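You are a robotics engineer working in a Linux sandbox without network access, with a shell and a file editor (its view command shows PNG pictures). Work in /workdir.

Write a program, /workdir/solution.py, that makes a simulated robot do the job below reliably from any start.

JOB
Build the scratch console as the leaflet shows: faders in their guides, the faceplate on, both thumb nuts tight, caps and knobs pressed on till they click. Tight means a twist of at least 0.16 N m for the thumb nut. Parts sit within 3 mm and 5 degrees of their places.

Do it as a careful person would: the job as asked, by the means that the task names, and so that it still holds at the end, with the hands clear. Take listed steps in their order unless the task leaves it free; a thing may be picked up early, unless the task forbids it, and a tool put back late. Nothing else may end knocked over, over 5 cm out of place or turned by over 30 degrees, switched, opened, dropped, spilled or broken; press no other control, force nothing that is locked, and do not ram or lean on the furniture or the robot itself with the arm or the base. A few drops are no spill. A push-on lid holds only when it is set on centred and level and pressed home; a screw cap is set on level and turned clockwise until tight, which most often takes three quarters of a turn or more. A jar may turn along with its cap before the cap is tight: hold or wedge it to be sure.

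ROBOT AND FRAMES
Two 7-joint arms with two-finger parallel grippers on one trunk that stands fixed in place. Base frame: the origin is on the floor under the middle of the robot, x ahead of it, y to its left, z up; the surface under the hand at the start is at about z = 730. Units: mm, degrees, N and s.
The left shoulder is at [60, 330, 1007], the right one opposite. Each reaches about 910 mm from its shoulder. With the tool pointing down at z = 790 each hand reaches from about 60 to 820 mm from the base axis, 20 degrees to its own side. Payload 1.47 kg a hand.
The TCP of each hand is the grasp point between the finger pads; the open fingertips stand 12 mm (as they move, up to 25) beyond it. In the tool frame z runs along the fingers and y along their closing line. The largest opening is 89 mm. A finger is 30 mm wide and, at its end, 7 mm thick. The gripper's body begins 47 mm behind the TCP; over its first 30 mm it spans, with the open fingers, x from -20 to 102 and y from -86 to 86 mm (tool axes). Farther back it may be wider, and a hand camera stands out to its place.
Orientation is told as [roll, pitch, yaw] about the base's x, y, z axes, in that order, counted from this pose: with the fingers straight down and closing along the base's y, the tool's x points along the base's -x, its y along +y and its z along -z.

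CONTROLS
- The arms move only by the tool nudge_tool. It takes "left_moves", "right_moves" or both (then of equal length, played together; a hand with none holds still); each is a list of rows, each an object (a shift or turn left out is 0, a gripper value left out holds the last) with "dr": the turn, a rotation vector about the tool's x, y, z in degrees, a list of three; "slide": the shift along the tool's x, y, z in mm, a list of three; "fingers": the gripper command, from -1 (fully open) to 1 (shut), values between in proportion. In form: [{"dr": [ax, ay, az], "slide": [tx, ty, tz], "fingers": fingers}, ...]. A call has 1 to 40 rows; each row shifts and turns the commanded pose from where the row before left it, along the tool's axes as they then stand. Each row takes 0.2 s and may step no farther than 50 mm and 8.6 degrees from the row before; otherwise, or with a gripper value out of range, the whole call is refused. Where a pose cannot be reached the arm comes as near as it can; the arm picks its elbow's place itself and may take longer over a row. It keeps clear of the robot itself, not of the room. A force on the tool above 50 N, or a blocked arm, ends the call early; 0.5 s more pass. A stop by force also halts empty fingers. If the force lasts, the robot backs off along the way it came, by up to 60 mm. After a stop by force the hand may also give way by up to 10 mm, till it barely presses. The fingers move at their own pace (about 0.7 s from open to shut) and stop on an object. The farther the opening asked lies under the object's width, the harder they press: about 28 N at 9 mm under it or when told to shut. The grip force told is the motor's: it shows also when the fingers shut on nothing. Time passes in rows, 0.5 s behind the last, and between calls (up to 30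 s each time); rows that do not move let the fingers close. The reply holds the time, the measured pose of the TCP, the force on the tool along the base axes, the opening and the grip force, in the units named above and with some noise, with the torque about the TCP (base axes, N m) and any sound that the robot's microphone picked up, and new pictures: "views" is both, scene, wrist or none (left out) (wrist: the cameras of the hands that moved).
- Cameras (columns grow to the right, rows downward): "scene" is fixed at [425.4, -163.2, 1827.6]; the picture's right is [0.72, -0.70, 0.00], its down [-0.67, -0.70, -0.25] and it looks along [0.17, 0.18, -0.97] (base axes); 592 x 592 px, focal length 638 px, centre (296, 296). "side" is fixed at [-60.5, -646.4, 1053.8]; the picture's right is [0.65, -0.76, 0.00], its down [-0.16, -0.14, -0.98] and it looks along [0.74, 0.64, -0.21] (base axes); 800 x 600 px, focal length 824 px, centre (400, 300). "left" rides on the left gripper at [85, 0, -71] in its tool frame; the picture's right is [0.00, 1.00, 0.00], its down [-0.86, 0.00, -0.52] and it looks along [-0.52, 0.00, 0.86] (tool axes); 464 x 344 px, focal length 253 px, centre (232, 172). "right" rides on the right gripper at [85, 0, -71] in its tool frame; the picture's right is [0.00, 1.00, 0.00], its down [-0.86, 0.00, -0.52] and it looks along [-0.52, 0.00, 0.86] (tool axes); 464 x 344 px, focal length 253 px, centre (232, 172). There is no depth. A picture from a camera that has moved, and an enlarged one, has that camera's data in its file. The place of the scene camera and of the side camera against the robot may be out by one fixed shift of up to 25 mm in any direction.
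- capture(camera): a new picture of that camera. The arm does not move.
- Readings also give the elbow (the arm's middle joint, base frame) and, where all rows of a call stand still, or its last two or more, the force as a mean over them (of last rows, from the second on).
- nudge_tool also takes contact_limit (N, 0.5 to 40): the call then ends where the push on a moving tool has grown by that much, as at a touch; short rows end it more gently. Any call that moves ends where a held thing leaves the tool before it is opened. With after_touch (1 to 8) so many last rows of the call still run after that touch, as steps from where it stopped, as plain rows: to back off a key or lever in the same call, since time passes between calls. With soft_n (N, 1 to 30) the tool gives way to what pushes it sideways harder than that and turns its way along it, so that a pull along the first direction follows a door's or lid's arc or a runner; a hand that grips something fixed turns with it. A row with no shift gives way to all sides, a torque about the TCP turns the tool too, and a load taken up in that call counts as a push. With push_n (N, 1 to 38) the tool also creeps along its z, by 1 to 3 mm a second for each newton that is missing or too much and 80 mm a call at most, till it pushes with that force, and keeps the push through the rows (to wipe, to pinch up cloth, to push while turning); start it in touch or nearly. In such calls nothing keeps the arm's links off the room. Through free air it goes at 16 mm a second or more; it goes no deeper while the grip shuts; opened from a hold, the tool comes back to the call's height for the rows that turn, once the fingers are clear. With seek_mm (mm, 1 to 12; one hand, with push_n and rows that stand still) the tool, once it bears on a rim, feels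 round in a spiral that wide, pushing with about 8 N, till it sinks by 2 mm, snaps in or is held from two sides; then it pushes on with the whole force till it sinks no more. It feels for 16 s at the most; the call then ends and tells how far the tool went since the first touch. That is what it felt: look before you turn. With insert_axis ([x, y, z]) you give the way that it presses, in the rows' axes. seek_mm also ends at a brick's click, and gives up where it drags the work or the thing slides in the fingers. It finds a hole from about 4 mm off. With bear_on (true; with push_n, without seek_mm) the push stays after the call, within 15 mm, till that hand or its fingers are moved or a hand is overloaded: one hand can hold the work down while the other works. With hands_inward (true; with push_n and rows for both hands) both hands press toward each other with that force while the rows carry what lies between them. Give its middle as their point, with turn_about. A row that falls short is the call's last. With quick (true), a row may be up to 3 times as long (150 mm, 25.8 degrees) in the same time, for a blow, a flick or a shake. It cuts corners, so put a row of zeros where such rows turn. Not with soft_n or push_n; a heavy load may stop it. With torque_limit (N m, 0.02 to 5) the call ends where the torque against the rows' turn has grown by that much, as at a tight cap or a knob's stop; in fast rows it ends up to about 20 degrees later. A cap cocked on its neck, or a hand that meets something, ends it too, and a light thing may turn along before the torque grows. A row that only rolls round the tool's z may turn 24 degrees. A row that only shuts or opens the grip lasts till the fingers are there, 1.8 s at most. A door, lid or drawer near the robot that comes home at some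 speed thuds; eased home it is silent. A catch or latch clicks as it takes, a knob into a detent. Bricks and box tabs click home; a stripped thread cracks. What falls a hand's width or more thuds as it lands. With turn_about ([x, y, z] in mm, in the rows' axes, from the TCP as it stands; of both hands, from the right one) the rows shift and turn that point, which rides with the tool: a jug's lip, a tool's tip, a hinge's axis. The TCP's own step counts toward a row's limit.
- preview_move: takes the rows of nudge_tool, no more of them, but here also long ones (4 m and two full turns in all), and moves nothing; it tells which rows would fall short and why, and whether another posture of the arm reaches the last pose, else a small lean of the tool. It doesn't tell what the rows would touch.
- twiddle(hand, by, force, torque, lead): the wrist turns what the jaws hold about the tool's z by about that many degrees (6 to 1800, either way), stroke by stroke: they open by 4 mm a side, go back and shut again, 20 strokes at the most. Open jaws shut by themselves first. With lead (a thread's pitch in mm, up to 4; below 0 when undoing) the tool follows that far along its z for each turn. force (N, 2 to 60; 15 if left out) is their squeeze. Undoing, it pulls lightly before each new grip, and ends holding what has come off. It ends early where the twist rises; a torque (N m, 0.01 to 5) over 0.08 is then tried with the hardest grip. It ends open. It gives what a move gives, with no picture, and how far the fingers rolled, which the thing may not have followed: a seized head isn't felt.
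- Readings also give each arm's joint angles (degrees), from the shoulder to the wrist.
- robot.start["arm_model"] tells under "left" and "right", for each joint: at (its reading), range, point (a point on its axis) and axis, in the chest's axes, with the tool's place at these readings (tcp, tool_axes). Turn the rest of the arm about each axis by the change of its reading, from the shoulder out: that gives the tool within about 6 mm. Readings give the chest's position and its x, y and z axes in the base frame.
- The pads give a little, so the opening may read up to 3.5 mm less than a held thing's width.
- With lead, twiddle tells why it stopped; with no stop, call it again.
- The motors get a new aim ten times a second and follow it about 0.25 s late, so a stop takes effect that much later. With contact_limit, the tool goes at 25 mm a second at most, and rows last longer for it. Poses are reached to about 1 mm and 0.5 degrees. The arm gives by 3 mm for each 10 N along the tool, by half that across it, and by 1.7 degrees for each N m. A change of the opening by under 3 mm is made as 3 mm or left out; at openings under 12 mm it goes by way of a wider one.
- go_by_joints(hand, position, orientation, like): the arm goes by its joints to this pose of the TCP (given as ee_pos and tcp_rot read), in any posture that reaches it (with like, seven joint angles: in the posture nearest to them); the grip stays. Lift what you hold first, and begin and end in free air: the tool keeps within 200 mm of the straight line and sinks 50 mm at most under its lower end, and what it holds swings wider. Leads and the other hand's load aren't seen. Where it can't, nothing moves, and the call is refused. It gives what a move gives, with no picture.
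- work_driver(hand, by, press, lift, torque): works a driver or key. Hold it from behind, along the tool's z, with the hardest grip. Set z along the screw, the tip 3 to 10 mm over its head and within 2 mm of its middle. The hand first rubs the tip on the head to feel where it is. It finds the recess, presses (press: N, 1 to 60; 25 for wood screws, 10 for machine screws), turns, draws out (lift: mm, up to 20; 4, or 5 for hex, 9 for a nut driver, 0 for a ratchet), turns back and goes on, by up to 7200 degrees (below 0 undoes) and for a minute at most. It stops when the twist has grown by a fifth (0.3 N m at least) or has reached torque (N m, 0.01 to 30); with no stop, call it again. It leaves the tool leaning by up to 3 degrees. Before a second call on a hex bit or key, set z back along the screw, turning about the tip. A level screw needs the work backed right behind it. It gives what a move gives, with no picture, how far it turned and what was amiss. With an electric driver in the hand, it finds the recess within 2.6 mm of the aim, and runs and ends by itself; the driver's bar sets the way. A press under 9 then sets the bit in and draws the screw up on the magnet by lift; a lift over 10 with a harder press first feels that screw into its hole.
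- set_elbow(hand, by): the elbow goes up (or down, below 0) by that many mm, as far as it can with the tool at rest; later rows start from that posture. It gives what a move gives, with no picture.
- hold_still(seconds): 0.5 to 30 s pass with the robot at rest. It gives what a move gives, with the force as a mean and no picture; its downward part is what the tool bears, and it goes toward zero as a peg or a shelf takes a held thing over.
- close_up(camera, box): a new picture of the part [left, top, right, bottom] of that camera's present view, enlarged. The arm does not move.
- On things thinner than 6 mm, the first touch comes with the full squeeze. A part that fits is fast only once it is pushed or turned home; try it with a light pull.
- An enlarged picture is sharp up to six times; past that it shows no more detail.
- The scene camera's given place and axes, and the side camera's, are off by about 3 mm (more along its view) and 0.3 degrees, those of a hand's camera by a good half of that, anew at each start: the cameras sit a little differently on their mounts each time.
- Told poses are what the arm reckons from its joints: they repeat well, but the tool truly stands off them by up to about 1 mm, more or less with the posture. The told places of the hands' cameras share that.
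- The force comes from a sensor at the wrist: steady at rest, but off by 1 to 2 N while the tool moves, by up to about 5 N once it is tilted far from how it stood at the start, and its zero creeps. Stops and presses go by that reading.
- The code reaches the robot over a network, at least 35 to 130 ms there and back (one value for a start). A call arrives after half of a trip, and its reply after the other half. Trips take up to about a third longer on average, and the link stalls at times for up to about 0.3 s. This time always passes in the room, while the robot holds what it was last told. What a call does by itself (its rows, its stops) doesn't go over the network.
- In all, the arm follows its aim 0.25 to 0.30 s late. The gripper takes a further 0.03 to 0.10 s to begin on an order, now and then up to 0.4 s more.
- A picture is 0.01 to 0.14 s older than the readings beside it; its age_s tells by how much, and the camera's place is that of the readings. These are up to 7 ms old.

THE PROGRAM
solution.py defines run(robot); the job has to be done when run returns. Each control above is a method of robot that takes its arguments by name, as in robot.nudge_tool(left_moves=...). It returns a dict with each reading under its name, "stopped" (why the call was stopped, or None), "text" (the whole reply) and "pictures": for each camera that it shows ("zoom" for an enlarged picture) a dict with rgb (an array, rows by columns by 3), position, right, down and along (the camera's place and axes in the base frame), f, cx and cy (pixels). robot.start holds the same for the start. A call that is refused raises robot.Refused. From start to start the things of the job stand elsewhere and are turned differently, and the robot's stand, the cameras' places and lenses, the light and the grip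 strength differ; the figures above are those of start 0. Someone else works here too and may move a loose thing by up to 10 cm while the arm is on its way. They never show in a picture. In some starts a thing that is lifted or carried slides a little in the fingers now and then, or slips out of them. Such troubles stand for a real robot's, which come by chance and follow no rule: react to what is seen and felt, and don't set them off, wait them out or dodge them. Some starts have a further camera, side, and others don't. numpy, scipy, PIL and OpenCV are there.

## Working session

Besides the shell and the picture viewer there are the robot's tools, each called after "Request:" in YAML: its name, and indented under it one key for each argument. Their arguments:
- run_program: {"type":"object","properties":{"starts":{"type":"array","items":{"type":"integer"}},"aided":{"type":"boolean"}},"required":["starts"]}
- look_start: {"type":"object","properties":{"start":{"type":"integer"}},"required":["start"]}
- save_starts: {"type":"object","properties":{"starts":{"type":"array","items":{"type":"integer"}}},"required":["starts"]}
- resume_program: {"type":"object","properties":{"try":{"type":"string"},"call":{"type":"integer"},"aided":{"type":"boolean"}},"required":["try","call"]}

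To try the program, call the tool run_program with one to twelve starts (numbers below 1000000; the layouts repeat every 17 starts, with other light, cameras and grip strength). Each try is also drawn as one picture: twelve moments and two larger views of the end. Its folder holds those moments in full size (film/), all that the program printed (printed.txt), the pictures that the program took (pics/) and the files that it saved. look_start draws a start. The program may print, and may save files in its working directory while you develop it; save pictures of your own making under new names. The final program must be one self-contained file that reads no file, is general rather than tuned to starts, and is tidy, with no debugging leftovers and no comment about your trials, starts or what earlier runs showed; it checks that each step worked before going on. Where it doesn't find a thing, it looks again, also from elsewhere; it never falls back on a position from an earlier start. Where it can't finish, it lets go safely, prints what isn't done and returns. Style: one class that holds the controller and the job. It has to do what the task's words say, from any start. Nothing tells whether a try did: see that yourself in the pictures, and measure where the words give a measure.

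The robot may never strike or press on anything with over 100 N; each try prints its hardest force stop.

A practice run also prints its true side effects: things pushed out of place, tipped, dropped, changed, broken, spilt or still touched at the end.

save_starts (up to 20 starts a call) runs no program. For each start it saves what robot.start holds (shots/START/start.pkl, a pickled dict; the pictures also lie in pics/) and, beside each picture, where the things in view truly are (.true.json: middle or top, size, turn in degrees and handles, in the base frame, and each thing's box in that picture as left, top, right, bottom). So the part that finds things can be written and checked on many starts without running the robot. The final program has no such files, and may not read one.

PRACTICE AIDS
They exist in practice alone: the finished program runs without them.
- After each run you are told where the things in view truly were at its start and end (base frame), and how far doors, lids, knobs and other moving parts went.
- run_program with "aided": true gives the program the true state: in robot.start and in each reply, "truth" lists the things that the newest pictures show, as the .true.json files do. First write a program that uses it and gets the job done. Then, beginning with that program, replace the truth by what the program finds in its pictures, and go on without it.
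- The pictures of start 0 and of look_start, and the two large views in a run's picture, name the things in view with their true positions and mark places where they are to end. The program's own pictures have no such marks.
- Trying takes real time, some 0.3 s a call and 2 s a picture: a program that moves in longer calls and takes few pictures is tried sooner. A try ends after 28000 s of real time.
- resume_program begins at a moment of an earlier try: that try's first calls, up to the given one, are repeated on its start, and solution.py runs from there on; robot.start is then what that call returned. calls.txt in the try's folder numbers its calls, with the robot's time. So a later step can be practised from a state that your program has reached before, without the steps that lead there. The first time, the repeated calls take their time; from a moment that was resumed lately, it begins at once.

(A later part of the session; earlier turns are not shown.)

```bash
cd /workdir; sed -n 1,480p src/c_console.py
```

```text
# ------------------------------------------------------------------------------------ the robot

def camera_pose(picture):
    T = np.eye(4)
    T[:3] = np.transpose([picture[key] for key in ('right', 'down', 'along', 'position')])
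    return T


def middle(part):
    return apply(part.T, SHAPES[part.kind][0].centre)


def underside(part):
    return apply(part.T, SKINS[part.kind])[:, 2].min()


def gap_between(part, other):
    return clearance(apply(part.T, SKINS[part.kind]), [(other.T, SHAPES[other.kind])], 100.0)


def fits_between_fingers(part, grasp):
    opening = round(grasp.width + 2)
    own = [p for p in SHAPES[part.kind] if p.half[2] > 0.5]
    return 0.4 < min(
        clearance(apply(grasp.tool, gripper_skin(opening)), [(part.T, own)]),
        clearance(apply(part.T, SKINS[part.kind]), [(grasp.tool, gripper_shape(opening))]))


def hands_for(kind):
    """The hand that fits a kind of part, and the other one."""
    return ('left', 'right') if kind == 'faceplate' else ('right', 'left')


def upright(part):
    return part.T[2, 2] > 0.8


def lying(part):
    return abs(part.T[2, 2]) < 0.7


class Console:
    """Moves the arms, keeps a map of the table, and builds the console step by step.

    A step that goes wrong raises RuntimeError; the hand is then freed and the step begun anew.
    """

    def __init__(self, robot):
        self.robot, self.now, self.heard = robot, dict(robot.start), ''
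        self.hand, self.mount, self.wood, self.calibrated = 'right', {}, {}, set()
        for hand in ('left', 'right'):
            self.mount[hand] = inv(self.tool(hand)) @ camera_pose(robot.start['pictures'][hand])
        self.chest = pose(*robot.start['chest position'])
        self.chest[:3, :3] = np.transpose(robot.start['chest axes'])
        self.table, self.room = None, []        # the table's outline, and what stands fixed
        self.console = self.home = None         # where the chassis is, and where it was found
        self.pieces = list(SHAPES['chassis'])   # the console as far as it is built
        self.parts, self.puzzles = [], []       # loose parts, and spots where something else lies
        self.bumps = []                         # poses that the hand has tried in vain
        self.held, self.begun, self.done = None, False, []

    # ---- readings and plain moves

    def command(self, control, **arguments):
        reply = getattr(self.robot, control)(**arguments)
        self.now.update(reply)
        self.heard += ' '.join(line for line in reply['text'].splitlines() if 'heard:' in line)
        return reply

    def read(self, name):
        return self.now[f'{self.hand}_{name}']

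    def tool(self, hand=None):
        roll, pitch, yaw = self.now[f'{hand or self.hand}_tcp_rot']
        return (pose(*self.now[f'{hand or self.hand}_ee_pos'], yaw) @ turn(y=pitch) @ turn(x=roll)
                @ turn(y=180))

    def nudge(self, rows, **options):
        """Plays the rows; tells whether they ended early at a touch that was asked for."""
        for first in range(0, len(rows), 40):
            moves = {f'{self.hand}_moves': rows[first:first + 40]}
            stopped = self.command('nudge_tool', **moves, **options)['stopped']
            if stopped and ('as was asked' in stopped or 'seek_mm' in options
                            and 'left the tool' not in stopped and 'limit' not in stopped):
                return True
            if stopped:
                raise RuntimeError(stopped)
        return False

    def follow(self, poses, aim=None, **options):
        """Moves through poses; `aim` is the commanded pose, where a load holds the tool off it."""
        steps = [inv(a) @ b for a, b in zip([self.tool() if aim is None else aim] + poses, poses)]
        rows = [{'slide': T[:3, 3].tolist(), 'dr': turn_vector(T).tolist()} for T in steps]
        return self.nudge(rows + [{}, {}], **options)

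    def line(self, goal, step=40.0):
        """Poses on the straight way from the tool to a goal."""
        start = self.tool()
        count = int(max(distance(start, goal) / step, angle_between(start, goal) / 8)) + 1
        shift, twist = goal[:3, 3] - start[:3, 3], turn_vector(inv(start) @ goal)
        return [pose(*shift * t) @ start @ turn(*twist * t)
                for t in np.arange(1, count + 1) / count]

    def feel(self, goal, step=5.0, force=4.0):
        """Goes straight to a goal; tells whether something was touched on the way."""
        return self.follow(self.line(goal, step), contact_limit=force)

    def rise(self, by):
        self.follow(self.line(raised(self.tool(), by), 20))

    def lower(self, goal, step=5.0, slack=0.0):
        """Goes to a goal on a way that should be free, but for its last `slack` mm."""
        if self.feel(goal, step) and distance(self.tool(), goal) > slack:
            self.bumps.append(goal)
            raise RuntimeError('the hand met something on its way')

    def grip(self, opening):
        self.nudge([{'fingers': float(np.clip(1 - 2 * opening / FULL_OPENING, -1, 1))}, {}])

    # ---- reach and room

    def shoulder(self, hand=None):
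        return apply(self.chest, self.robot.start['arm_model'][hand or self.hand]['point'][0])

    def polar(self, point, hand=None):
        """The level distance and the bearing of a point from the shoulder."""
        offset = point - self.shoulder(hand)
        return np.hypot(*offset[:2]), bearing(offset)

    def twist(self, tool, hand=None):
        """How far the camera is turned from pointing away from the shoulder."""
        return wrap(heading_of(tool) - self.polar(apply(tool, (0, 0, -WRIST)), hand)[1])

    def posture(self, tool, hand=None):
        """Joint angles for a pose, well clear of the arm's limits, or None."""
        model = self.robot.start['arm_model'][hand or self.hand]
        wrist = apply(tool, (0, 0, -WRIST))
        radius, azimuth = self.polar(wrist, hand)
        cramped = (wrist[0] < 190 and abs(wrist[1]) < 330
                   or min(self.polar(wrist, side)[0] for side in ('left', 'right')) < 260)
        if cramped or radius > REACH + 20:
            return None
        side = np.sign(model['axis'][0][2])
        joints = solve_arm(model, inv(self.chest) @ tool,
                           [side * azimuth, 30, 0, 90, 0, 60, -side * self.twist(tool, hand)])
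        if joints is None or not (40 < joints[3] < 160 and abs(joints[4]) < 125
                                  and joints[5] > 15 and abs(joints[6]) < 158):
            return None
        return joints

    def reaches(self, tool, hand=None):
        return self.posture(tool, hand) is not None

    def bumped(self, tool):
        """How often the hand has tried about this pose in vain."""
        return sum(distance(tool, bump) < 60 and angle_between(tool, bump) < 35
                   for bump in self.bumps)

    def obstacles(self, without=None):
        things = self.room + [(p.T, SHAPES[p.kind]) for p in self.parts if p is not without]
        return things + ([] if self.console is None else [(self.console, self.pieces)])

    def room_for(self, tool, opening, without=None):
        return clearance(apply(tool, gripper_skin(round(opening))), self.obstacles(without))

    def room_with_load(self, tool):
        room = self.room_for(tool, self.read('opening'))
        if self.held:
            load = apply(tool @ self.held.hold, SKINS[self.held.kind])
            room = clearance(load, self.obstacles(), room)
        return room

    def on_table(self, point, margin=0.0):
        return cv2.pointPolygonTest(self.table, (float(point[0]), float(point[1])), True) > margin

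    # ---- long moves

    def arc(self, start, goal, tuck):
        """Poses that swing the wrist round the shoulder, drawn in by `tuck` half way."""
        ends = [np.r_[self.polar(apply(T, (0, 0, -WRIST))), T[2, 3], self.twist(T),
                      turn_vector(inv(tool_pose((0, 0, 0), heading_of(T))) @ T)]
                for T in (start, goal)]
        roll = self.read('joint angles')[6] * np.sign(self.shoulder()[1])
        ends[0][3] = roll + wrap(ends[0][3] - roll)

        def at(t):
            radius, azimuth, z, twist, *tilt = ends[0] + t * (ends[1] - ends[0])
            T = tool_pose((0, 0, z), azimuth + twist) @ turn(*tilt)
            wrist = self.shoulder() + (radius - tuck * np.sin(np.pi * t)) * unit(azimuth)
            T[:2, 3] = wrist[:2] + WRIST * T[:2, 2]
            return T

        fine = [at(t) for t in np.linspace(0, 1, 13)]
        pace = max(max(distance(a, b) / 36, angle_between(a, b) / 7.5)
                   for a, b in zip(fine, fine[1:]))
        return [at(t) for t in np.linspace(0, 1, int(12 * pace) + 2)]

    def route(self, goal):
        """The lowest way across to above a goal that keeps well clear of everything."""
        start, best, best_room = self.tool(), None, 8.0
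        lowest = min(start[2, 3], goal[2, 3])
        for tuck, level in itertools.product((0, 90), np.arange(lowest, TABLE + 380, 20)):
            ends = [raised(T, max(level - T[2, 3], 0)) for T in (start, goal)]
            poses, room = self.arc(*ends, tuck), 22.0
            for T in poses[::-1]:
                room = min(room, self.room_with_load(T)) if room > best_room else room
            if room > best_room and not self.reaches(poses[-1]):
                room -= 13
            if room > best_room:
                best, best_room = poses, room
            if best_room >= 22:
                break
        if best is None:
            self.bumps.append(goal)
            raise RuntimeError('no clear way for the hand')
        return best

    def swing(self, goal):
        """Goes by the joints, through free air, into the usual posture at a pose."""
        joints = self.posture(goal)
        if joints is None:
            raise RuntimeError('a pose is out of reach')
        angles = Rotation.from_matrix((goal @ turn(y=180))[:3, :3]).as_euler('xyz', degrees=True)
        self.command('go_by_joints', hand=self.hand, position=goal[:3, 3].tolist(),
                     orientation=angles.tolist(), like=joints.tolist())

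    def reset_posture(self):
        tool = self.tool()
        self.rise(max(TABLE + 220 - tool[2, 3], 0))
        azimuth = self.polar(tool[:3, 3])[1]
        point = self.shoulder() + 480 * unit(azimuth)
        self.swing(tool_pose(np.r_[point[:2], TABLE + 260], azimuth))

    def travel(self, goal):
        for attempt in range(2):
            if attempt or abs(self.read('joint angles')[2]) > 55 and not self.held:
                self.reset_posture()
            poses = self.route(goal)
            poses = self.line(poses[0], 25) + poses[1:]
            drop = poses[-1][2, 3] - goal[2, 3]
            self.follow(poses + [raised(goal, z) for z in np.arange(0, drop - 1, 25)[::-1]])
            if distance(self.tool(), goal) < 5 and angle_between(self.tool(), goal) < 2.5:
                return
        self.bumps.append(goal)
        raise RuntimeError('the hand did not get to its goal')

    def parking(self):
        shoulder = self.shoulder()
        point = shoulder + 400 * unit(20 * np.sign(shoulder[1]))
        return tool_pose(np.r_[point[:2], TABLE + 270], bearing(point - shoulder))

    def use(self, hand):
        if hand != self.hand:
            self.travel(self.parking())
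            self.hand = hand

    # ---- looking

    def view(self, point=None, size=0.0):
        """A picture from the hand's camera; with a point, of `size` mm round it."""
        tool, wide = self.tool(), self.robot.start['pictures'][self.hand]
        camera = tool @ self.mount[self.hand]
        if point is None:
            picture = self.command('capture', camera=self.hand)['pictures'][self.hand]
        else:
            local = apply(inv(camera), point)
            frame = np.array(wide['rgb'].shape[1::-1])
            half = frame / 2 * np.clip(size * wide['f'] / max(local[2], 1) / frame[1], 1 / 6, 1)
            centre = np.clip((wide['cx'], wide['cy']) + wide['f'] * local[:2] / max(local[2], 1),
                             half, frame - half)
            box = np.r_[centre - half, centre + half].round().astype(int).tolist()
            picture = self.command('close_up', camera=self.hand, box=box)['pictures']['zoom']
        screens = [(tool, gripper_shape(self.read('opening')))]
        if self.held:
            screens.append((tool @ self.held.hold, SHAPES[self.held.kind]))
        return make_view(picture['rgb'], camera, picture['f'], picture['cx'], picture['cy'],
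                         screens)

    def view_of(self, kind, T):
        """A close view of a part, of which the console may hide some."""
        main = SHAPES[kind][0]
        return self.screen(self.view(apply(T, main.centre), 2 * np.linalg.norm(main.half) + 35))

    def screen(self, view):
        """Notes in a view that the console, and the fitted parts in sight, may hide things."""
        in_sight = itertools.takewhile(lambda step: step.kind != 'faceplate', self.done[::-1])
        view.screens.append((self.console, self.pieces))
        view.screened |= silhouette(view, [(self.console, step.pieces) for step in in_sight], 1.0)
        return view

    def aim(self, point, offsets):
        """Brings the camera to one of the offsets from a point, facing it; tells if it could."""
        options, twists, leans = [], range(-120, 121, 30), (0, 15, 30, 45)
        for offset, twist, lean in itertools.product(offsets, twists, leans):
            tool = tool_pose((0, 0, 0), self.polar(point)[1] + twist, lean)
            camera = tool @ self.mount[self.hand]
            tool[:3, 3] = point + offset - camera[:3, 3]
            across, down, depth = -np.asarray(offset) @ camera[:3, :3]
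            if abs(across) < 0.55 * depth and -0.45 * depth < down < 0.1 * depth:
                options.append((np.hypot(across, down) / depth + abs(twist) / 300, tool))
        for _, tool in sorted(options, key=lambda option: option[0]):
            if not self.bumped(tool) and self.reaches(tool) and self.room_with_load(tool) > 20:
                self.travel(tool)
                return True
        return False

    def look_down(self, x, y, height=400):
        """A wide view from above a spot on the table, or None where the arm can't get there."""
        if self.read('opening') > 30 and not self.held:
            self.grip(20)
        spot = np.array([x, y, TABLE])
        outward = unit(self.polar(spot)[1])
        if not any(self.aim(spot, [height * (outward * slope + (0, 0, 1))])
                   for slope in (0, 0.25, -0.25, 0.55)):
            return None
        view = self.view()
        self.wood.setdefault(self.hand, wood_tone(view))
        return view

    def views_round(self, point, size=1000.0):
        """Views of `size` mm round a point, from above and from three sides."""
        radius, azimuth = self.polar(point)
        nearer = point - max(radius - 580, 0) * unit(azimuth)
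        self.grip(20)
        return [self.view(point, size)
                for side, slope in ((100, 130), (0, 0), (0, 130), (-100, 130))
                if self.aim(nearer, [slope * unit(azimuth + side) + (0, 0, 220)])]

    def notice(self, view):
        """Brings the map of loose parts up to date with a wide view."""
        view.wood = bare_table(view, self.wood[self.hand])
        fixed = view.screened | silhouette(view, self.room[1:] + [(self.console, self.pieces)], 5.0)
        for part in self.parts:
            shape = silhouette(view, [(part.T, SHAPES[part.kind])])
            if (in_picture(view, project(view, middle(part)), 20)
                    and (shape & ~fixed & view.wood).sum() > max(0.75 * shape.sum(), 40)):
                self.forget(part)
        tried = []
        while True:
            known = fixed | silhouette(view, [(p.T, SHAPES[p.kind]) for p in self.parts], 5.0)
            fresh = [patch for patch in patches(view, ~view.wood & ~known)
                     if self.worth_a_look(view, patch)
                     and all(np.linalg.norm(patch.centre - spot) > 6 for spot in tried)]
            if not fresh:
                return
            patch = max(fresh, key=lambda patch: patch.area)
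            tried.append(patch.centre)
            part = self.identify(view, patch)
            if part:
                self.enter(part)
            elif all(np.linalg.norm(patch.centre - spot) > 40 for spot in self.puzzles):
                self.puzzles.append(patch.centre)

    def worth_a_look(self, view, patch):
        slant = np.linalg.norm(patch.centre[:2] - view.T[:2, 3]) / (view.T[2, 3] - TABLE)
        mapped = self.table is not None
        if mapped and not self.on_table(patch.centre):
            return False
        if patch.area > 20000:
            return (self.missing('faceplate') and patch.area < 90000 and slant < 1
                    and (self.hand == 'left' or mapped))
        return ((patch.whole or mapped and self.on_table(patch.centre, 45))
                and 150 < patch.area < 7000 and patch.radius < 90 and slant < 0.9)

    def identify(self, view, patch):
        """The part that makes a patch in a wide view, or None."""
        if patch.area > 20000:
            kinds, radius = ['faceplate'], 70
        elif patch.whole:
            kinds = [k for k in SMALL_KINDS if patch.area > 700 or not k.endswith('fader')]
            radius = max(14, patch.radius - 10)
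            view = self.screen(self.view(patch.centre + (0, 0, 10), 2 * patch.radius + 50))
        else:
            return None
        part = recognise(view, self.wood[self.hand], kinds, patch.centre, radius,
                         list(filter(self.missing, kinds)))
        return part if part and self.outside_console(middle(part)) else None

    def outside_console(self, point):
        return clearance(point[None], [(self.console, self.pieces)]) > 3

    def enter(self, part):
        """Puts a part on the map in place of any that would overlap it."""
        part.sure = False
        self.parts = [p for p in self.parts if gap_between(part, p) > -2
                      and np.linalg.norm(middle(p) - middle(part)) > 10] + [part]
        self.puzzles = [spot for spot in self.puzzles
                        if clearance(spot[None], [(part.T, SHAPES[part.kind])]) > 8]

    def forget(self, part):
        self.parts = [p for p in self.parts if p is not part]

    def known(self, kind):
        return [part for part in self.parts if part.kind == kind]

    def missing(self, kind):
        needed = sum(step.kind == kind for step in STEPS[len(self.done):])
        return len(self.known(kind)) + bool(self.held and self.held.kind == kind) < needed

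    def plate_on(self):
        return any(step.kind == 'faceplate' for step in self.done)

    def footing(self):
        return raised(self.console, TABLE - self.console[2, 3])

    def fit_console(self, view):
        """Corrects the console's pose from a view; tells whether it is about where it was."""
        view.screens += [(p.T, SHAPES[p.kind]) for p in self.parts]
        fit = fit_pose([view], self.pieces, self.footing(), (10, 10, 0.5, 0, 0, 5),
                       np.geomspace(7, 0.7 * grain(view, self.console), 6))
        if fit.merit > 20:
            self.console = fit.T
        return fit.merit > 20

    def find_console(self):
        """Looks for the console where it was last, then all over the table."""
        spots = [(620, 0), (600, -250), (500, 150), (420, -100)]
        for spot in ([] if self.console is None else [self.console[:2, 3]]) + spots:
            view = self.look_down(*spot)
            if view is None:
                continue
            board = largest(opened(is_board(tones(view) - self.wood[self.hand]), 3))
            centre, radius = np.r_[spot, TABLE], 150
            if board.sum() > 4000:
                centre = on_level(view, np.argwhere(board).mean(0)[::-1], TABLE + BOARD)
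                centre[2], radius = TABLE, 90
            fit = locate(view, self.pieces, RESTS['chassis'], centre, radius)[0]
            if fit.share > 0.55 and fit.merit > 80:
                self.console = fit.T
                return
        raise RuntimeError('the chassis was not found')

    def calibrate(self):
        """Finds how the camera sits on the hand, from views of the console from several sides."""
        views = self.views_round(self.console[:3, 3] + (0, 0, RIM))
        if len(views) < 2:
            raise RuntimeError('the console could not be seen from two sides')
        T, seat = refine(views, self.pieces, self.footing(), (10, 10, 0.3, 0, 0, 5),
                         np.geomspace(8, 0.7, 8), mount=(3, 3, 3, 0.4, 0.4, 0.4))
        if support(views, self.pieces, T)[0] < 0.55:
            self.find_console()
            raise RuntimeError('the console is not where it was')
        self.console, self.mount[self.hand] = T, self.mount[self.hand] @ seat
        self.calibrated.add(self.hand)

    def survey(self):
        """Maps the table, the leaflet, the console and the loose parts."""
        for self.hand in ('left', 'right'):
            self.swing(self.parking())
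        self.find_console()
        self.home, views = self.console, []
        for hand, spot in (('left', (580, 340)), ('right', (430, 30)), ('right', (740, 30)),
                           ('right', (740, -340)), ('right', (430, -340))):
            self.use(hand)
            view = self.look_down(*spot)
            if view:
                self.notice(view)
                views.append(view)
        self.table, self.room = map_room(views, self.obstacles(), self.console[0, 3] + 130)

    def study(self, kind, views, spots, levels):
        """Seeks a part that may lie tilted near the spots, in views from several sides."""
        if len(views) < 2:
            return
        pieces, rests, guesses = SHAPES[kind], RESTS[kind] + leaning_poses(kind), []

        def plausible(T, witnesses):
            return self.outside_console(apply(T, pieces[0].centre)) and len(witnesses) / 2 <= sum(
                has_colours_of(kind, view, self.wood[self.hand], T) for view in witnesses)

        for spot, level, view in itertools.product(spots, levels, map(self.screen, views)):
            point = np.r_[spot[:2], TABLE + level]
            if in_picture(view, project(view, point), -30):
                guesses += [(fit, view) for fit in locate(view, pieces, rests, point, 55)[:3]]
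        guesses.sort(key=lambda guess: -guess[0].merit)
        likely = (fit.T for fit, view in guesses
                  if plausible(fit.T, [view]) and plausible(fit.T, views))
        enough = 3 * np.linalg.norm(pieces[0].half)
```

```bash
cd /workdir; sed -n 480,830p src/c_console.py
```

```text
        enough = 3 * np.linalg.norm(pieces[0].half)
        fits = [fit for fit in fit_tilted(views, pieces, list(itertools.islice(likely, 30)))
                if fit.share > 0.6 and fit.merit > enough and plausible(fit.T, views)]
        if fits:
            self.enter(SimpleNamespace(kind=kind, T=max(fits, key=lambda fit: fit.merit).T))

    def searches(self, kind):
        """Looks for a kind of part in one way after another, pausing after each."""
        here = self.tool()[:2, 3]
        big = kind == 'faceplate'

        def glances(spots):
            for spot in spots:
                view = self.look_down(*spot[:2], 400 if big else 320)
                if view:
                    self.notice(view)
                yield

        for hand in hands_for(kind):
            self.use(hand)
            self.puzzles, side = [], np.sign(self.shoulder()[1])
            spots = itertools.product((380, 590, 790), side * np.array([420, 170, -80]))
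            yield from glances(sorted([here, *spots], key=lambda spot: np.linalg.norm(spot - here)))
            yield from glances(self.puzzles[:8])
            tiles = apply(self.console, list(itertools.product((0, -85, 85), (0, -65, 65), [RIM])))
            levels = (DECK, SHAFT_TOP) if big or self.plate_on() else (BOARD, GUIDE, RIM)
            self.study(kind, self.views_round(tiles[0]), tiles, levels)
            yield
            for spot in self.puzzles[:5]:
                self.study(kind, self.views_round(spot, 1000 if big else 150), [spot],
                           (15, 38) if big else (0, 8))
                yield
            for corner in tiles[[4, 5, 7, 8]]:
                self.study(kind, self.views_round(corner), tiles, levels)
                yield

    def find(self, kind):
        """The nearest loose part of a kind; if any is missing, that is looked for first."""
        if self.missing(kind):
            for _ in self.searches(kind):
                if not self.missing(kind):
                    break
        if not self.known(kind):
            raise RuntimeError(f'no {kind} was found')
        self.use(hands_for(kind)[0])
        return min(self.known(kind), key=lambda part: self.polar(middle(part))[0]
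                   - 1000 * (underside(part) > TABLE + 20))

    def inspect(self, part):
        """Looks closely at a part; tells whether it lies about as the map had it."""
        self.notice(self.view())
        if not any(p is part for p in self.parts):
            return False
        before, view = middle(part), self.view_of(part.kind, part.T)
        kept = fit_level(view, SHAPES[part.kind], part.T, 4)
        found = recognise(view, self.wood[self.hand], [part.kind],
                          np.r_[before[:2], underside(part)], 15)
        if kept.share > 0.6 and (not found or found.merit < 1.05 * kept.merit + 4):
            found = kept
        if not found:
            self.forget(part)
            self.bumps.append(self.tool())
            return False
        same = found.T[:3, 2] @ part.T[:3, 2] > 0.98
        sight = (view.T[:3, 3] - before) / np.linalg.norm(view.T[:3, 3] - before)
        part.T, part.sure = found.T, part.sure and same or abs(sight @ found.T[:3, 2]) > 0.35
        return found is kept and np.linalg.norm(middle(part) - before) < 6

    # ---- planning grasps

    def closing_lines(self, T, handle, skews):
        """The headings from which a handle can be gripped, each with the width across it."""
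        if handle.corner == handle.half[0] and abs(T[2, 2]) > 0.8:
            azimuth = self.polar(T[:3, 3])[1]
            return [(azimuth + twist, 2 * handle.corner) for twist in range(-120, 121, 20)]
        if handle.corner == handle.half[0]:
            T = T @ pose(yaw=bearing(T[2]))
        lines = [bearing(axis) + skew for axis in T[:3, :3].T if abs(axis[2]) < 0.5
                 for skew in skews]
        widths = [2 * abs(unit(line) @ T[:3, :3]) @ handle.half for line in lines]
        return [(line + side, width) for line, width in zip(lines, widths) if width < 80
                for side in (90, -90)]

    def grasps(self, part, leans, heights, allowed=None, skews=(0,)):
        """The grasps of a part that are in reach and have room, the soundest first.

        `heights` are those of the fingers' lowest corner over the part's underside, `skews` the
        angles between the fingers and its faces. With a part that lies tilted the hand tilts too.
        """
        tilt = inv(levelling(part.kind, part.T, middle(part)))
        T, options = inv(tilt) @ part.T, []
        floor = apply(T, SKINS[part.kind])[:, 2].min()
        for handle in HANDLES[part.kind]:
            centre = apply(T, handle.centre)
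            flat = np.maximum(handle.half - (handle.corner, handle.corner, 0), 2)
            spots = apply(T, handle.centre + flat * np.array(
                list(itertools.product(np.linspace(-0.9, 0.9, 7), repeat=3))))
            lines = self.closing_lines(T, handle, skews)
            for (heading, width), lean, height, shift in itertools.product(
                    lines, leans, heights, (0, 3, 7, 11, -3, -7, -11)):
                end = centre + shift * unit(heading)
                end[2] = floor + height + 15 * abs(np.sin(np.radians(lean)))
                tool = tool_pose(end, heading, lean) @ pose(z=-fingertip(width))
                x, _, z = ((spots - end) @ tool[:3, :3]).T
                contact = np.mean((abs(x) < 15) & (z < 0) & (z > -35)) * max(np.ptp(x) / 30, 1)
                if contact > 0.22 and (bumped := self.bumped(tilt @ tool)) < 2:
                    cost = (abs(lean) / 40 + abs(self.twist(tool)) / 150 + abs(shift) / 15
                            - contact + (width < 8) + (width > 70) / 2 + bumped)
                    options.append((cost, (round(heading), lean), SimpleNamespace(
                        tool=tilt @ tool, up=tilt[:3, 2], width=width, hold=inv(tool) @ T)))
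        reached = {}
        for _, way, grasp in sorted(options, key=lambda option: option[0]):
            if not reached.get(way, True) or allowed and not allowed(grasp):
                continue
            reached[way] = reached.get(way) or (self.reaches(grasp.tool)
                                                and self.reaches(pose(*50 * grasp.up) @ grasp.tool))
            for spare in (14, 8) if reached[way] else ():
                grasp.opening = min(grasp.width + spare, FULL_OPENING)
                if (self.room_for(grasp.tool, grasp.opening, part) >= MARGIN + (spare > 8)
                        and fits_between_fingers(part, grasp)):
                    yield grasp
                    break

    def placing(self, step, hold):
        """The part's pose in the console that leaves the hand most room, or None."""
        period = RESTS[step.kind][0][1] or 15
        best, best_score = None, -np.inf
        for yaw in range(0, 360, period):
            place = step.place @ pose(yaw=yaw)
            tool = self.console @ place @ inv(hold)
            if abs(self.twist(tool)) < 160:
                room = self.room_for(tool, 2 * HANDLES[step.kind][0].half[1] + 8)
                score = min(room, 4.0) - abs(self.twist(tool)) / 60
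                if room > 0 and score > best_score and self.reaches(tool):
                    best, best_score = place, score
        return best

    def fitting_grasp(self, part, step):
        """A grasp from straight above with which an upright part can be put in its place."""
        handle = HANDLES[part.kind][0]
        heights = (12.8, 15.0) if part.kind.endswith('fader') else (5.5,)

        def allowed(grasp):
            centred = abs(apply(grasp.hold, handle.centre)[0]) < (8 if handle.half[0] > 30 else 1)
            return (centred and abs(grasp.width - 2 * handle.half[1]) < 0.5
                    and (part.kind != 'faceplate' or self.placing(step, grasp.hold) is not None))

        return next(self.grasps(part, [0], heights, allowed), None) if upright(part) else None

    def righting_grasp(self, part):
        """A steeply leaning grasp; leaning back by a right angle then stands the part up."""
        def allowed(grasp):
            before, after = (tool_pose((0, 0, 0), 0, lean) @ grasp.hold for lean in (60, -30))
            return after[2, 2] > before[2, 2] + 0.5

        return None if upright(part) else next(self.grasps(part, [60], (1.5, 4), allowed), None)

    def free_spots(self, part, avoid):
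        """Spots on the table with room for a part, the handiest for fitting it first."""
        size, hand = np.linalg.norm(SHAPES[part.kind][0].half[:2]), hands_for(part.kind)[0]
        spots = [np.array([x, y, TABLE]) for x in range(280, 800, 25) for y in range(-600, 620, 25)]
        spots = [s for s in spots if 380 < self.polar(s, hand)[0] < 620 and self.polar(s)[0] < 680
                 and (s[1] - self.console[1, 3]) * np.sign(self.shoulder(hand)[1]) > -100
                 and self.on_table(s, size + 70)]
        unknown = [(pose(*spot[:2], TABLE), [disc('block', 0, 0, 25, 0, 20)])
                   for spot in self.puzzles + [bump[:3, 3] for bump in self.bumps]]
        things = self.obstacles(part)[1:] + unknown + list(avoid)
        rooms = [clearance(s[None] + (0, 0, 10), things, size + 100) - size for s in spots]
        costs = [np.linalg.norm(s - middle(part)) / 4 + abs(self.polar(s, hand)[0] - 520) / 4 - room
                 for s, room in zip(spots, rooms)]
        return [spots[i] for i in np.argsort(costs) if rooms[i] > 20]

    def setting_down(self, part, hold, tool, width, avoid=()):
        """The tool's pose that sets a held part on a free spot, leaning as `tool` does, or None.

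        It is turned so that the next grasp there, to stand it up or to fit it, has room.
        """
        tool = levelling(part.kind, tool @ hold, tool[:3, 3]) @ tool
        rest = set_on_level(part.kind, pose(*-(tool @ hold)[:3, 3]) @ tool @ hold)
        drop = TABLE + GRAZE + 0.3 - apply(pose(z=TABLE) @ rest @ inv(hold),
                                           gripper_skin(round(width)))[:, 2].min()
        fallback = None
        for spot in self.free_spots(part, avoid)[:60:3]:
            azimuth = self.polar(spot)[1]
            twists = sorted(range(-120, 121, 30), key=lambda t: abs(t - self.twist(tool)))
            for twist in twists:
                T = pose(*spot, azimuth + twist - heading_of(tool)) @ rest
                goal = raised(T, max(drop, 0)) @ inv(hold)
                if (self.room_for(goal, min(width + 14, FULL_OPENING), part) < MARGIN
                        or not self.reaches(goal) or not self.reaches(raised(goal, 60))):
                    continue
                fallback = goal if fallback is None else fallback
                if self.has_next_grasp(part, T):
                    return goal
        return fallback

    def has_next_grasp(self, part, T):
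        before, part.T = part.T, T
        if upright(part):
            above = tool_pose(middle(part) + (0, 0, 20), bearing(T[:3, 0]))
            handy = self.room_for(above, 60, part) > 4
        else:
            handy = self.righting_grasp(part) is not None
        part.T = before
        return handy

    def moving_plan(self, part, avoid=()):
        """A grasp and a place to set the part down: stood up if it can be, else just handier."""
        righting = self.righting_grasp(part) if part.sure or not lying(part) else None
        plain = (grasp for skews in ((0,), (-25, 25)) for grasp in self.grasps(
            part, (0, 15, 30, 45, -15, -30), (2.0, 6.0, 12.8, 26.0), skews=skews))
        for grasp in itertools.chain([righting] if righting else [], itertools.islice(plain, 4)):
            tool = grasp.tool @ turn(y=-90) if grasp is righting else grasp.tool
            goal = self.setting_down(part, grasp.hold, tool, grasp.width, avoid)
            if goal is not None:
                return grasp, goal
        return None

    # ---- handling parts

    def pick(self, part, grasp):
        """Grips a part; tells False, with nothing touched, if it does not lie as planned for."""
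        self.grip(grasp.opening)
        self.travel(pose(*50 * grasp.up) @ grasp.tool)
        before, eye = part.T, (self.tool() @ self.mount[self.hand])[:3, 3]
        unseen = hidden(middle(part)[None] + (0, 0, 6), eye, [(self.console, self.pieces)], 2.0)[0]
        if not unseen and not self.inspect(part):
            return False
        if is_round(part.kind):
            part.T = part.T @ pose(yaw=bearing(before[:3, 0] @ part.T[:3, :3]))
        goal = part.T @ inv(grasp.hold)
        if self.room_for(goal, grasp.opening, part) < MARGIN - 1.5:
            return False
        self.lower(pose(*8 * grasp.up) @ goal)
        self.lower(goal, 3, 2.5)
        self.grip(0)
        x, _, z = (inv(self.tool()) @ part.T - grasp.hold)[:3, 3]
        part.hold, part.width = pose(x, 0, z) @ grasp.hold, grasp.width
        self.forget(part)
        self.held = part
        self.check_grip()
        return True

    def lift(self):
        if self.feel(raised(self.tool(), 15), 5, 11):
            kind = self.held.kind
            self.release(self.read('opening') + 8)
            raise RuntimeError(f'the {kind} is stuck')

    def gripping(self):
        width = self.held.width
        return max(width - 4, 1) < self.read('opening') < width + 3

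    def check_grip(self):
        if not self.gripping():
            raise RuntimeError(f'the {self.held.kind} is not between the fingers')

    def check_hold(self):
        """Sees how the held part sits in the fingers; tells whether that is about as gripped."""
        self.check_grip()
        part, tool, pieces = self.held, self.tool(), SHAPES[self.held.kind]
        centre = apply(part.hold, HANDLES[part.kind][0].centre)
        view = self.view(apply(tool, centre), 2.4 * np.linalg.norm(pieces[0].half) + 25)
        view.screens.pop()
        best = None
        for slide, tip in ((0, 0), (4, 0), (0, 12), (0, -12), (8, 0), (4, 25), (4, -25)):
            T = tool @ pose(*centre + (0, 0, slide)) @ turn(y=tip) @ pose(*-centre) @ part.hold
            for play in (0.5, 6):
                fit = fit_pose([view], pieces, T, (1, 0.2, 3, 0.2, play, 0.3),
                               (3, 2, 1.2, 0.8, 0.6, 0.5), tool[:3, :3])
                best = fit if best is None or fit.share > best.share + 0.06 else best
        before = part.hold
        if best.share > 0.6:
            part.hold = inv(tool) @ best.T
        return (best.share > (0.6 if part.kind == 'faceplate' else 0.72)
                and distance(before, part.hold) < 6.5 and angle_between(before, part.hold) < 8)

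    def put_down(self, goal):
        part = self.held
        self.travel(raised(goal, 30))
        self.check_hold()
        part.T = goal @ part.hold
        self.lower(raised(goal, 5 + max(TABLE - underside(part), 0)), 5, 3)
        self.feel(goal, 2, 3)
        self.release(min(part.width + 14, FULL_OPENING))
        part.T = self.tool() @ part.hold
        part.T = levelling(part.kind, part.T, middle(part)) @ part.T
        part.T = raised(part.T, TABLE - underside(part))
        self.parts.append(part)
        self.rise(50)

    def release(self, opening):
        self.held = None
        self.grip(opening)

    def move_aside(self, part, avoid=()):
        """Sets a part down where it is handier; if it is hemmed in, a neighbour goes first."""
        near = [p for p in self.parts if p is not part and gap_between(part, p) < 45]
        busy = self.hand
        for thing, self.hand in itertools.product([part] + near, hands_for(part.kind)):
            plan = self.moving_plan(thing, avoid)
            if plan:
                break
        hand, self.hand = self.hand, busy
        if not plan:
            return self.make_room(part)
        grasp, goal = plan
        self.use(hand)
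        if self.pick(thing, grasp):
            self.lift()
            self.put_down(goal @ grasp.hold @ inv(thing.hold))

    def fetch(self, step):
        """Takes the part for a step from straight above, first standing it up if need be."""
        for _ in range(12):
            part = self.find(step.kind)
            grasp = self.fitting_grasp(part, step)
            if grasp:
                if self.pick(part, grasp):
                    return self.lift()
                continue
            ends = [side * 95 * part.T[:3, 2] + (0, 0, 150) for side in (1, -1)]
            if lying(part) and not part.sure and self.aim(middle(part), ends):
                self.inspect(part)
            else:
                self.move_aside(part)
        raise RuntimeError(f'the {step.kind} could not be taken')

    # ---- moving the console

    def strain(self, console):
        """How far the places in a console lie outside the reach of the hand that fills them."""
        radii = [self.polar(apply(console, step.place[:3, 3]), hands_for(step.kind)[0])[0]
                 for step in STEPS[len(self.done):]]
        return max(max(radii) - REACH, 330 - min(radii), 0)

    def lane(self, shift):
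        """The space that the console sweeps when it slides, short of its trailing edge."""
        way = shift @ self.console[:3, :3] / 2
        x, y, _ = way + 8 * np.sign(way.round())
        half_x, half_y, _ = (125, 100, 0) + abs(way) - 8 * abs(np.sign(way.round()))
        return self.console, [piece('block', x, y, half_x, half_y, 3, SHAFT_TOP)]

    def in_lane(self, shift):
        return [part for part in self.parts
                if clearance(apply(part.T, SKINS[part.kind]), [self.lane(shift)]) < 12]

    def shifts(self):
        """The slides along its own axes that keep the console on the table and off the leaflet."""
        for side, length in itertools.product(range(0, 360, 90), range(20, 261, 15)):
            shift = length * unit(bearing(self.console[:3, 0]) + side)
```

```bash
cd /workdir; sed -n 830,1128p src/c_console.py
```

```text
            shift = length * unit(bearing(self.console[:3, 0]) + side)
            goal = pose(*shift) @ self.console
            corners = apply(goal, list(itertools.product((-125, 125), (-100, 100), [0])))
            if (all(self.on_table(corner, 20) for corner in corners)
                    and clearance(apply(goal, SKINS['chassis']), self.room[1:]) > 20):
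                yield shift

    def bring_within_reach(self):
        """Draws the console nearer, with its lane cleared first, till all places can be reached."""
        def cost(shift):
            return (10 * self.strain(pose(*shift) @ self.console) + np.linalg.norm(shift)
                    + sum(900 if p.kind == 'faceplate' else 100 for p in self.in_lane(shift)))

        for _ in range(10):
            if self.strain(self.console) < 8:
                return
            shift = min(self.shifts(), key=cost)
            in_lane = self.in_lane(shift)
            if in_lane:
                self.move_aside(in_lane[0], [self.lane(shift)])
            else:
                self.haul(shift)
        raise RuntimeError('the console could not be brought within reach')

    def make_room(self, part):
        """Slides the console away from a part that cannot be gripped beside it."""
        def gap(shift):
            return clearance(middle(part)[None], [(pose(*shift) @ self.console, self.pieces)], 110)

        def cost(shift):
            return self.strain(pose(*shift) @ self.console) + np.linalg.norm(shift) / 4 - gap(shift)

        shifts = [shift for shift in self.shifts()
                  if gap(shift) > gap(0 * shift) + 30 and not self.in_lane(shift)]
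        if not shifts:
            self.forget(part)
            raise RuntimeError(f'the {part.kind} cannot be gripped where it lies')
        self.haul(min(shifts, key=cost))

    def haul(self, shift):
        """Slides the console by its leading wall or, with the faceplate on, by the meter."""
        side = round(bearing(shift @ self.console[:3, :3]) / 90) * 90
        if self.plate_on():
            point, width = np.array([0, 0, DECK + 4]), 30 if side % 180 else 68
        else:
            point, width = unit(side) * (123.5, 98.5, 0) + (0, 0, GUIDE), 3
        holds = [tool_pose(point + (0, 0, fingertip(width)), side + more) for more in (90, -90)]
        options = [(hand, hold) for hand in ('right', 'left') for hold in holds
                   if all(self.reaches(pose(*way) @ self.console @ hold, hand)
                          for way in ((0, 0, 50), shift, shift + (0, 0, 50)))]
        if not options:
            raise RuntimeError('the console is out of reach')
        hand, hold = options[0]
        self.use(hand)
        self.grip(width + 14)
        self.travel(raised(self.console @ hold, 50))
        view = self.view()
        if not self.fit_console(view):
            return self.find_console()
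        self.notice(view)
        if self.in_lane(shift):
            return
        self.lower(self.console @ hold)
        self.grip(0)
        start = self.tool()
        if abs(self.read('opening') - width) < 4:
            self.drag(shift)
        self.console = pose(*(self.tool() - start)[:2, 3]) @ self.console
        self.grip(width + 14)
        self.rise(50)
        if not self.fit_console(self.view()):
            self.find_console()

    def drag(self, shift):
        """Draws what the fingers hold along the table without bearing down on it."""
        aim, rest = self.tool(), np.array(self.read('ft_force'))
        goal = aim[:3, 3] + shift
        for _ in range(50):
            way, push = (goal - self.tool()[:3, 3])[:2], self.read('ft_force') - rest
            if np.linalg.norm(way) < 4 or np.linalg.norm(push) > 33:
                break
            ahead = pose(*way * min(1, 8 / np.linalg.norm(way)), 0.3 * push[2]) @ aim
            self.follow([ahead], aim)
            aim = ahead
        self.follow([self.tool()], aim)

    def put_console_back(self):
        self.parts = []
        for _ in range(3):
            shift = (self.home - self.console)[:3, 3] * (1, 1, 0)
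            if np.linalg.norm(shift) < 25:
                return
            self.haul(shift)
        raise RuntimeError('the console did not slide')

    # ---- fitting parts

    def height(self, step):
        """How far the held part stands above its seat."""
        return (self.tool() @ self.held.hold - self.console @ step.place)[2, 3]

    def present(self, step):
        """Brings the held part to just above its place, checking on both when it is near."""
        place = self.placing(step, self.held.hold)
        if place is None:
            raise RuntimeError(f'the place of the {step.kind} is out of reach')

        def above(height):
            return raised(self.console @ place, height) @ inv(self.held.hold)

        self.begun, self.heard = True, ''
        self.travel(above(SHAFT_TOP + 28 - place[2, 3]))
        if step.kind != 'faceplate' and not self.fit_console(self.view()):
            self.find_console()
            raise RuntimeError('the console was moved')
        if not self.check_hold():
            raise RuntimeError(f'the {step.kind} slid in the fingers')
        self.lower(above(step.travel + 10))
        self.lower(above(step.travel + 3), 3, 2)
        self.feel(above(-1), 1.5, 3)

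    def enter_place(self, step):
        """Feels the held part into its guide, or onto its stud, lever or shaft."""
        entered = step.travel - 0.8 if step.kind == 'thumb nut' else 5.0 if self.plate_on() else 2.0
        for slack in (0, 0.5, 1):
            self.check_grip()
            if self.height(step) > entered + slack:
                self.nudge([{}] * 10, push_n=8, seek_mm=4)
        self.check_grip()
        if self.height(step) > entered + 1.5:
            raise RuntimeError(f'the {step.kind} did not go in')

    def clicked(self):
        return 'snap' in self.heard or 'click' in self.heard

    def press(self, force):
        """Pushes down up to a force or a click, giving way sideways, then takes the load off."""
        aim, rest = self.tool(), np.array(self.read('ft_force'))
        for _ in range(20):
            push = self.read('ft_force') - rest
            if push[2] > force or self.plate_on() and self.clicked():
                break
            goal = pose(*0.35 * push[:2], -2.0) @ aim
            self.follow([goal], aim)
            aim = goal
        self.follow([self.tool()], aim)

    def press_with_fingertips(self, step):
        top = self.console @ step.place @ pose(z=SKINS[step.kind][:, 2].max())
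        goal = tool_pose(top[:3, 3] + (0, 0, fingertip(0)), heading_of(self.tool()))
        self.grip(0)
        self.travel(raised(goal, 20))
        if self.feel(raised(goal, -2), 2):
            self.press(34)
        self.rise(20)
        self.grip(36)
        self.rise(15)

    def tighten(self):
        self.held = None
        for _ in range(4):
            stopped = self.command('twiddle', hand=self.hand, by=1080, force=15, torque=0.22,
                                   lead=1)['stopped']
            if stopped and 'torque asked for' in stopped:
                return
            if stopped:
                break
        raise RuntimeError('the thumb nut did not come tight')

    def sitting(self, step, heights):
        """The part that is seen at about one of these heights in a step's place, or None.

        It is looked for from where the hand is, if that is near, and then from two sides.
        """
        place = self.console @ step.place
        for side in (None, 0, 180):
            if side is None:
                if distance(self.tool(), place) > 110:
                    continue
            elif not self.aim(place[:3, 3], [90 * unit(side + more) + (0, 0, 170)
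                                             for more in (-60, -20, 20, 60)]):
                continue
            view = self.view_of(step.kind, place)
            fit = max((fit_pose([view], SHAPES[step.kind], raised(place, height),
                                (0.7, 0.7, 3, 2, 2, 2), (3, 2, 1.2, 0.8, 0.6))
                       for height in heights), key=lambda fit: fit.share)
            if fit.share > 0.65 and has_colours_of(step.kind, view, self.wood[self.hand], fit.T):
                return SimpleNamespace(kind=step.kind, T=fit.T)
        return None

    def resume(self, step):
        """Grips a part again that an earlier attempt has left in its place; tells if it did."""
        self.grip(36)
        part = self.sitting(step, np.linspace(0, step.travel, 4))
        grasp = part and self.fitting_grasp(part, step)
        if not grasp:
            return False
        self.enter(part)
        try:
            return self.pick(part, grasp)
        finally:
            self.forget(part)

    def fit(self, step):
        self.use(hands_for(step.kind)[0])
        if not (self.begun and self.resume(step)):
            self.prepare(step)
            self.fetch(step)
            self.present(step)
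        self.enter_place(step)
        opening, clicks = self.held.width + 8, step.kind.endswith(('cap', 'knob'))
        if step.kind == 'thumb nut':
            self.tighten()
        else:
            self.press(0.7 * self.read('finger_force') if clicks else 5)
        self.release(opening)
        self.rise(45)
        if clicks and not self.clicked():
            self.press_with_fingertips(step)
        if clicks and not self.clicked():
            raise RuntimeError(f'the {step.kind} did not click')
        part, place = self.sitting(step, [0]), self.console @ step.place
        if not part or distance(part.T, place) > 2.8 or angle_between(part.T, place) > 4.5:
            raise RuntimeError(f'the {step.kind} does not sit in its place')
        self.pieces += step.pieces
        self.done.append(step)
        self.begun, self.bumps = False, []

    def prepare(self, step):
        """Sees to it that the console is within reach and the step's hand knows its camera."""
        self.bring_within_reach()
        self.use(hands_for(step.kind)[0])
        if self.hand not in self.calibrated:
            self.calibrate()

    def take_stock(self):
        """Finds every part before anything is moved."""
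        if 'right' not in self.calibrated:
            self.calibrate()
        for kind in dict.fromkeys(step.kind for step in STEPS):
            if self.missing(kind):
                self.find(kind)

    # ---- the job

    def recover(self):
        """Frees the hand after a mishap: what it still holds goes back on the table."""
        if self.held and self.gripping():
            self.lift()
        else:
            self.release(self.read('opening') + 8 * (self.read('finger_force') > 3))
        if self.room_with_load(self.tool()) < 20:
            self.rise(40)
        if self.held:
            part = self.held
            self.check_hold()
            part.T = self.tool() @ part.hold
            goal = self.setting_down(part, part.hold, self.tool(), part.width)
            if goal is None:
                raise RuntimeError(f'there is no room to set the {part.kind} down')
            self.put_down(goal)
            view = self.look_down(*self.console[:2, 3], 300)
            if view and not self.fit_console(view):
                self.find_console()
        elif self.bumps and distance(self.tool(), self.bumps[-1]) < 70:
            view = self.look_down(*self.bumps[-1][:2, 3], 250)
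            if view:
                self.notice(view)

    def attempt(self, action, *arguments):
        """Runs a step, again after each mishap; gives the last mishap if it never works."""
        trouble = None
        for _ in range(9):
            try:
                if trouble:
                    self.recover()
                action(*arguments)
                return None
            except (RuntimeError, ValueError, cv2.error, self.robot.Refused) as error:
                trouble = str(error)
        return trouble

    def build(self):
        trouble = self.attempt(self.survey) or self.attempt(self.take_stock)
        for step in STEPS:
            trouble = trouble or self.attempt(self.fit, step)
        if trouble:
            self.attempt(self.recover)
            print(f'Stopped: {trouble}. Not fitted:',
                  ', '.join(step.kind for step in STEPS[len(self.done):]))
        elif self.attempt(self.put_console_back):
            print('The console is built, but could not be slid back to where it stood.')
        else:
            print('The console is built.')
        self.attempt(self.travel, self.parking())


def run(robot):
    Console(robot).build()
```

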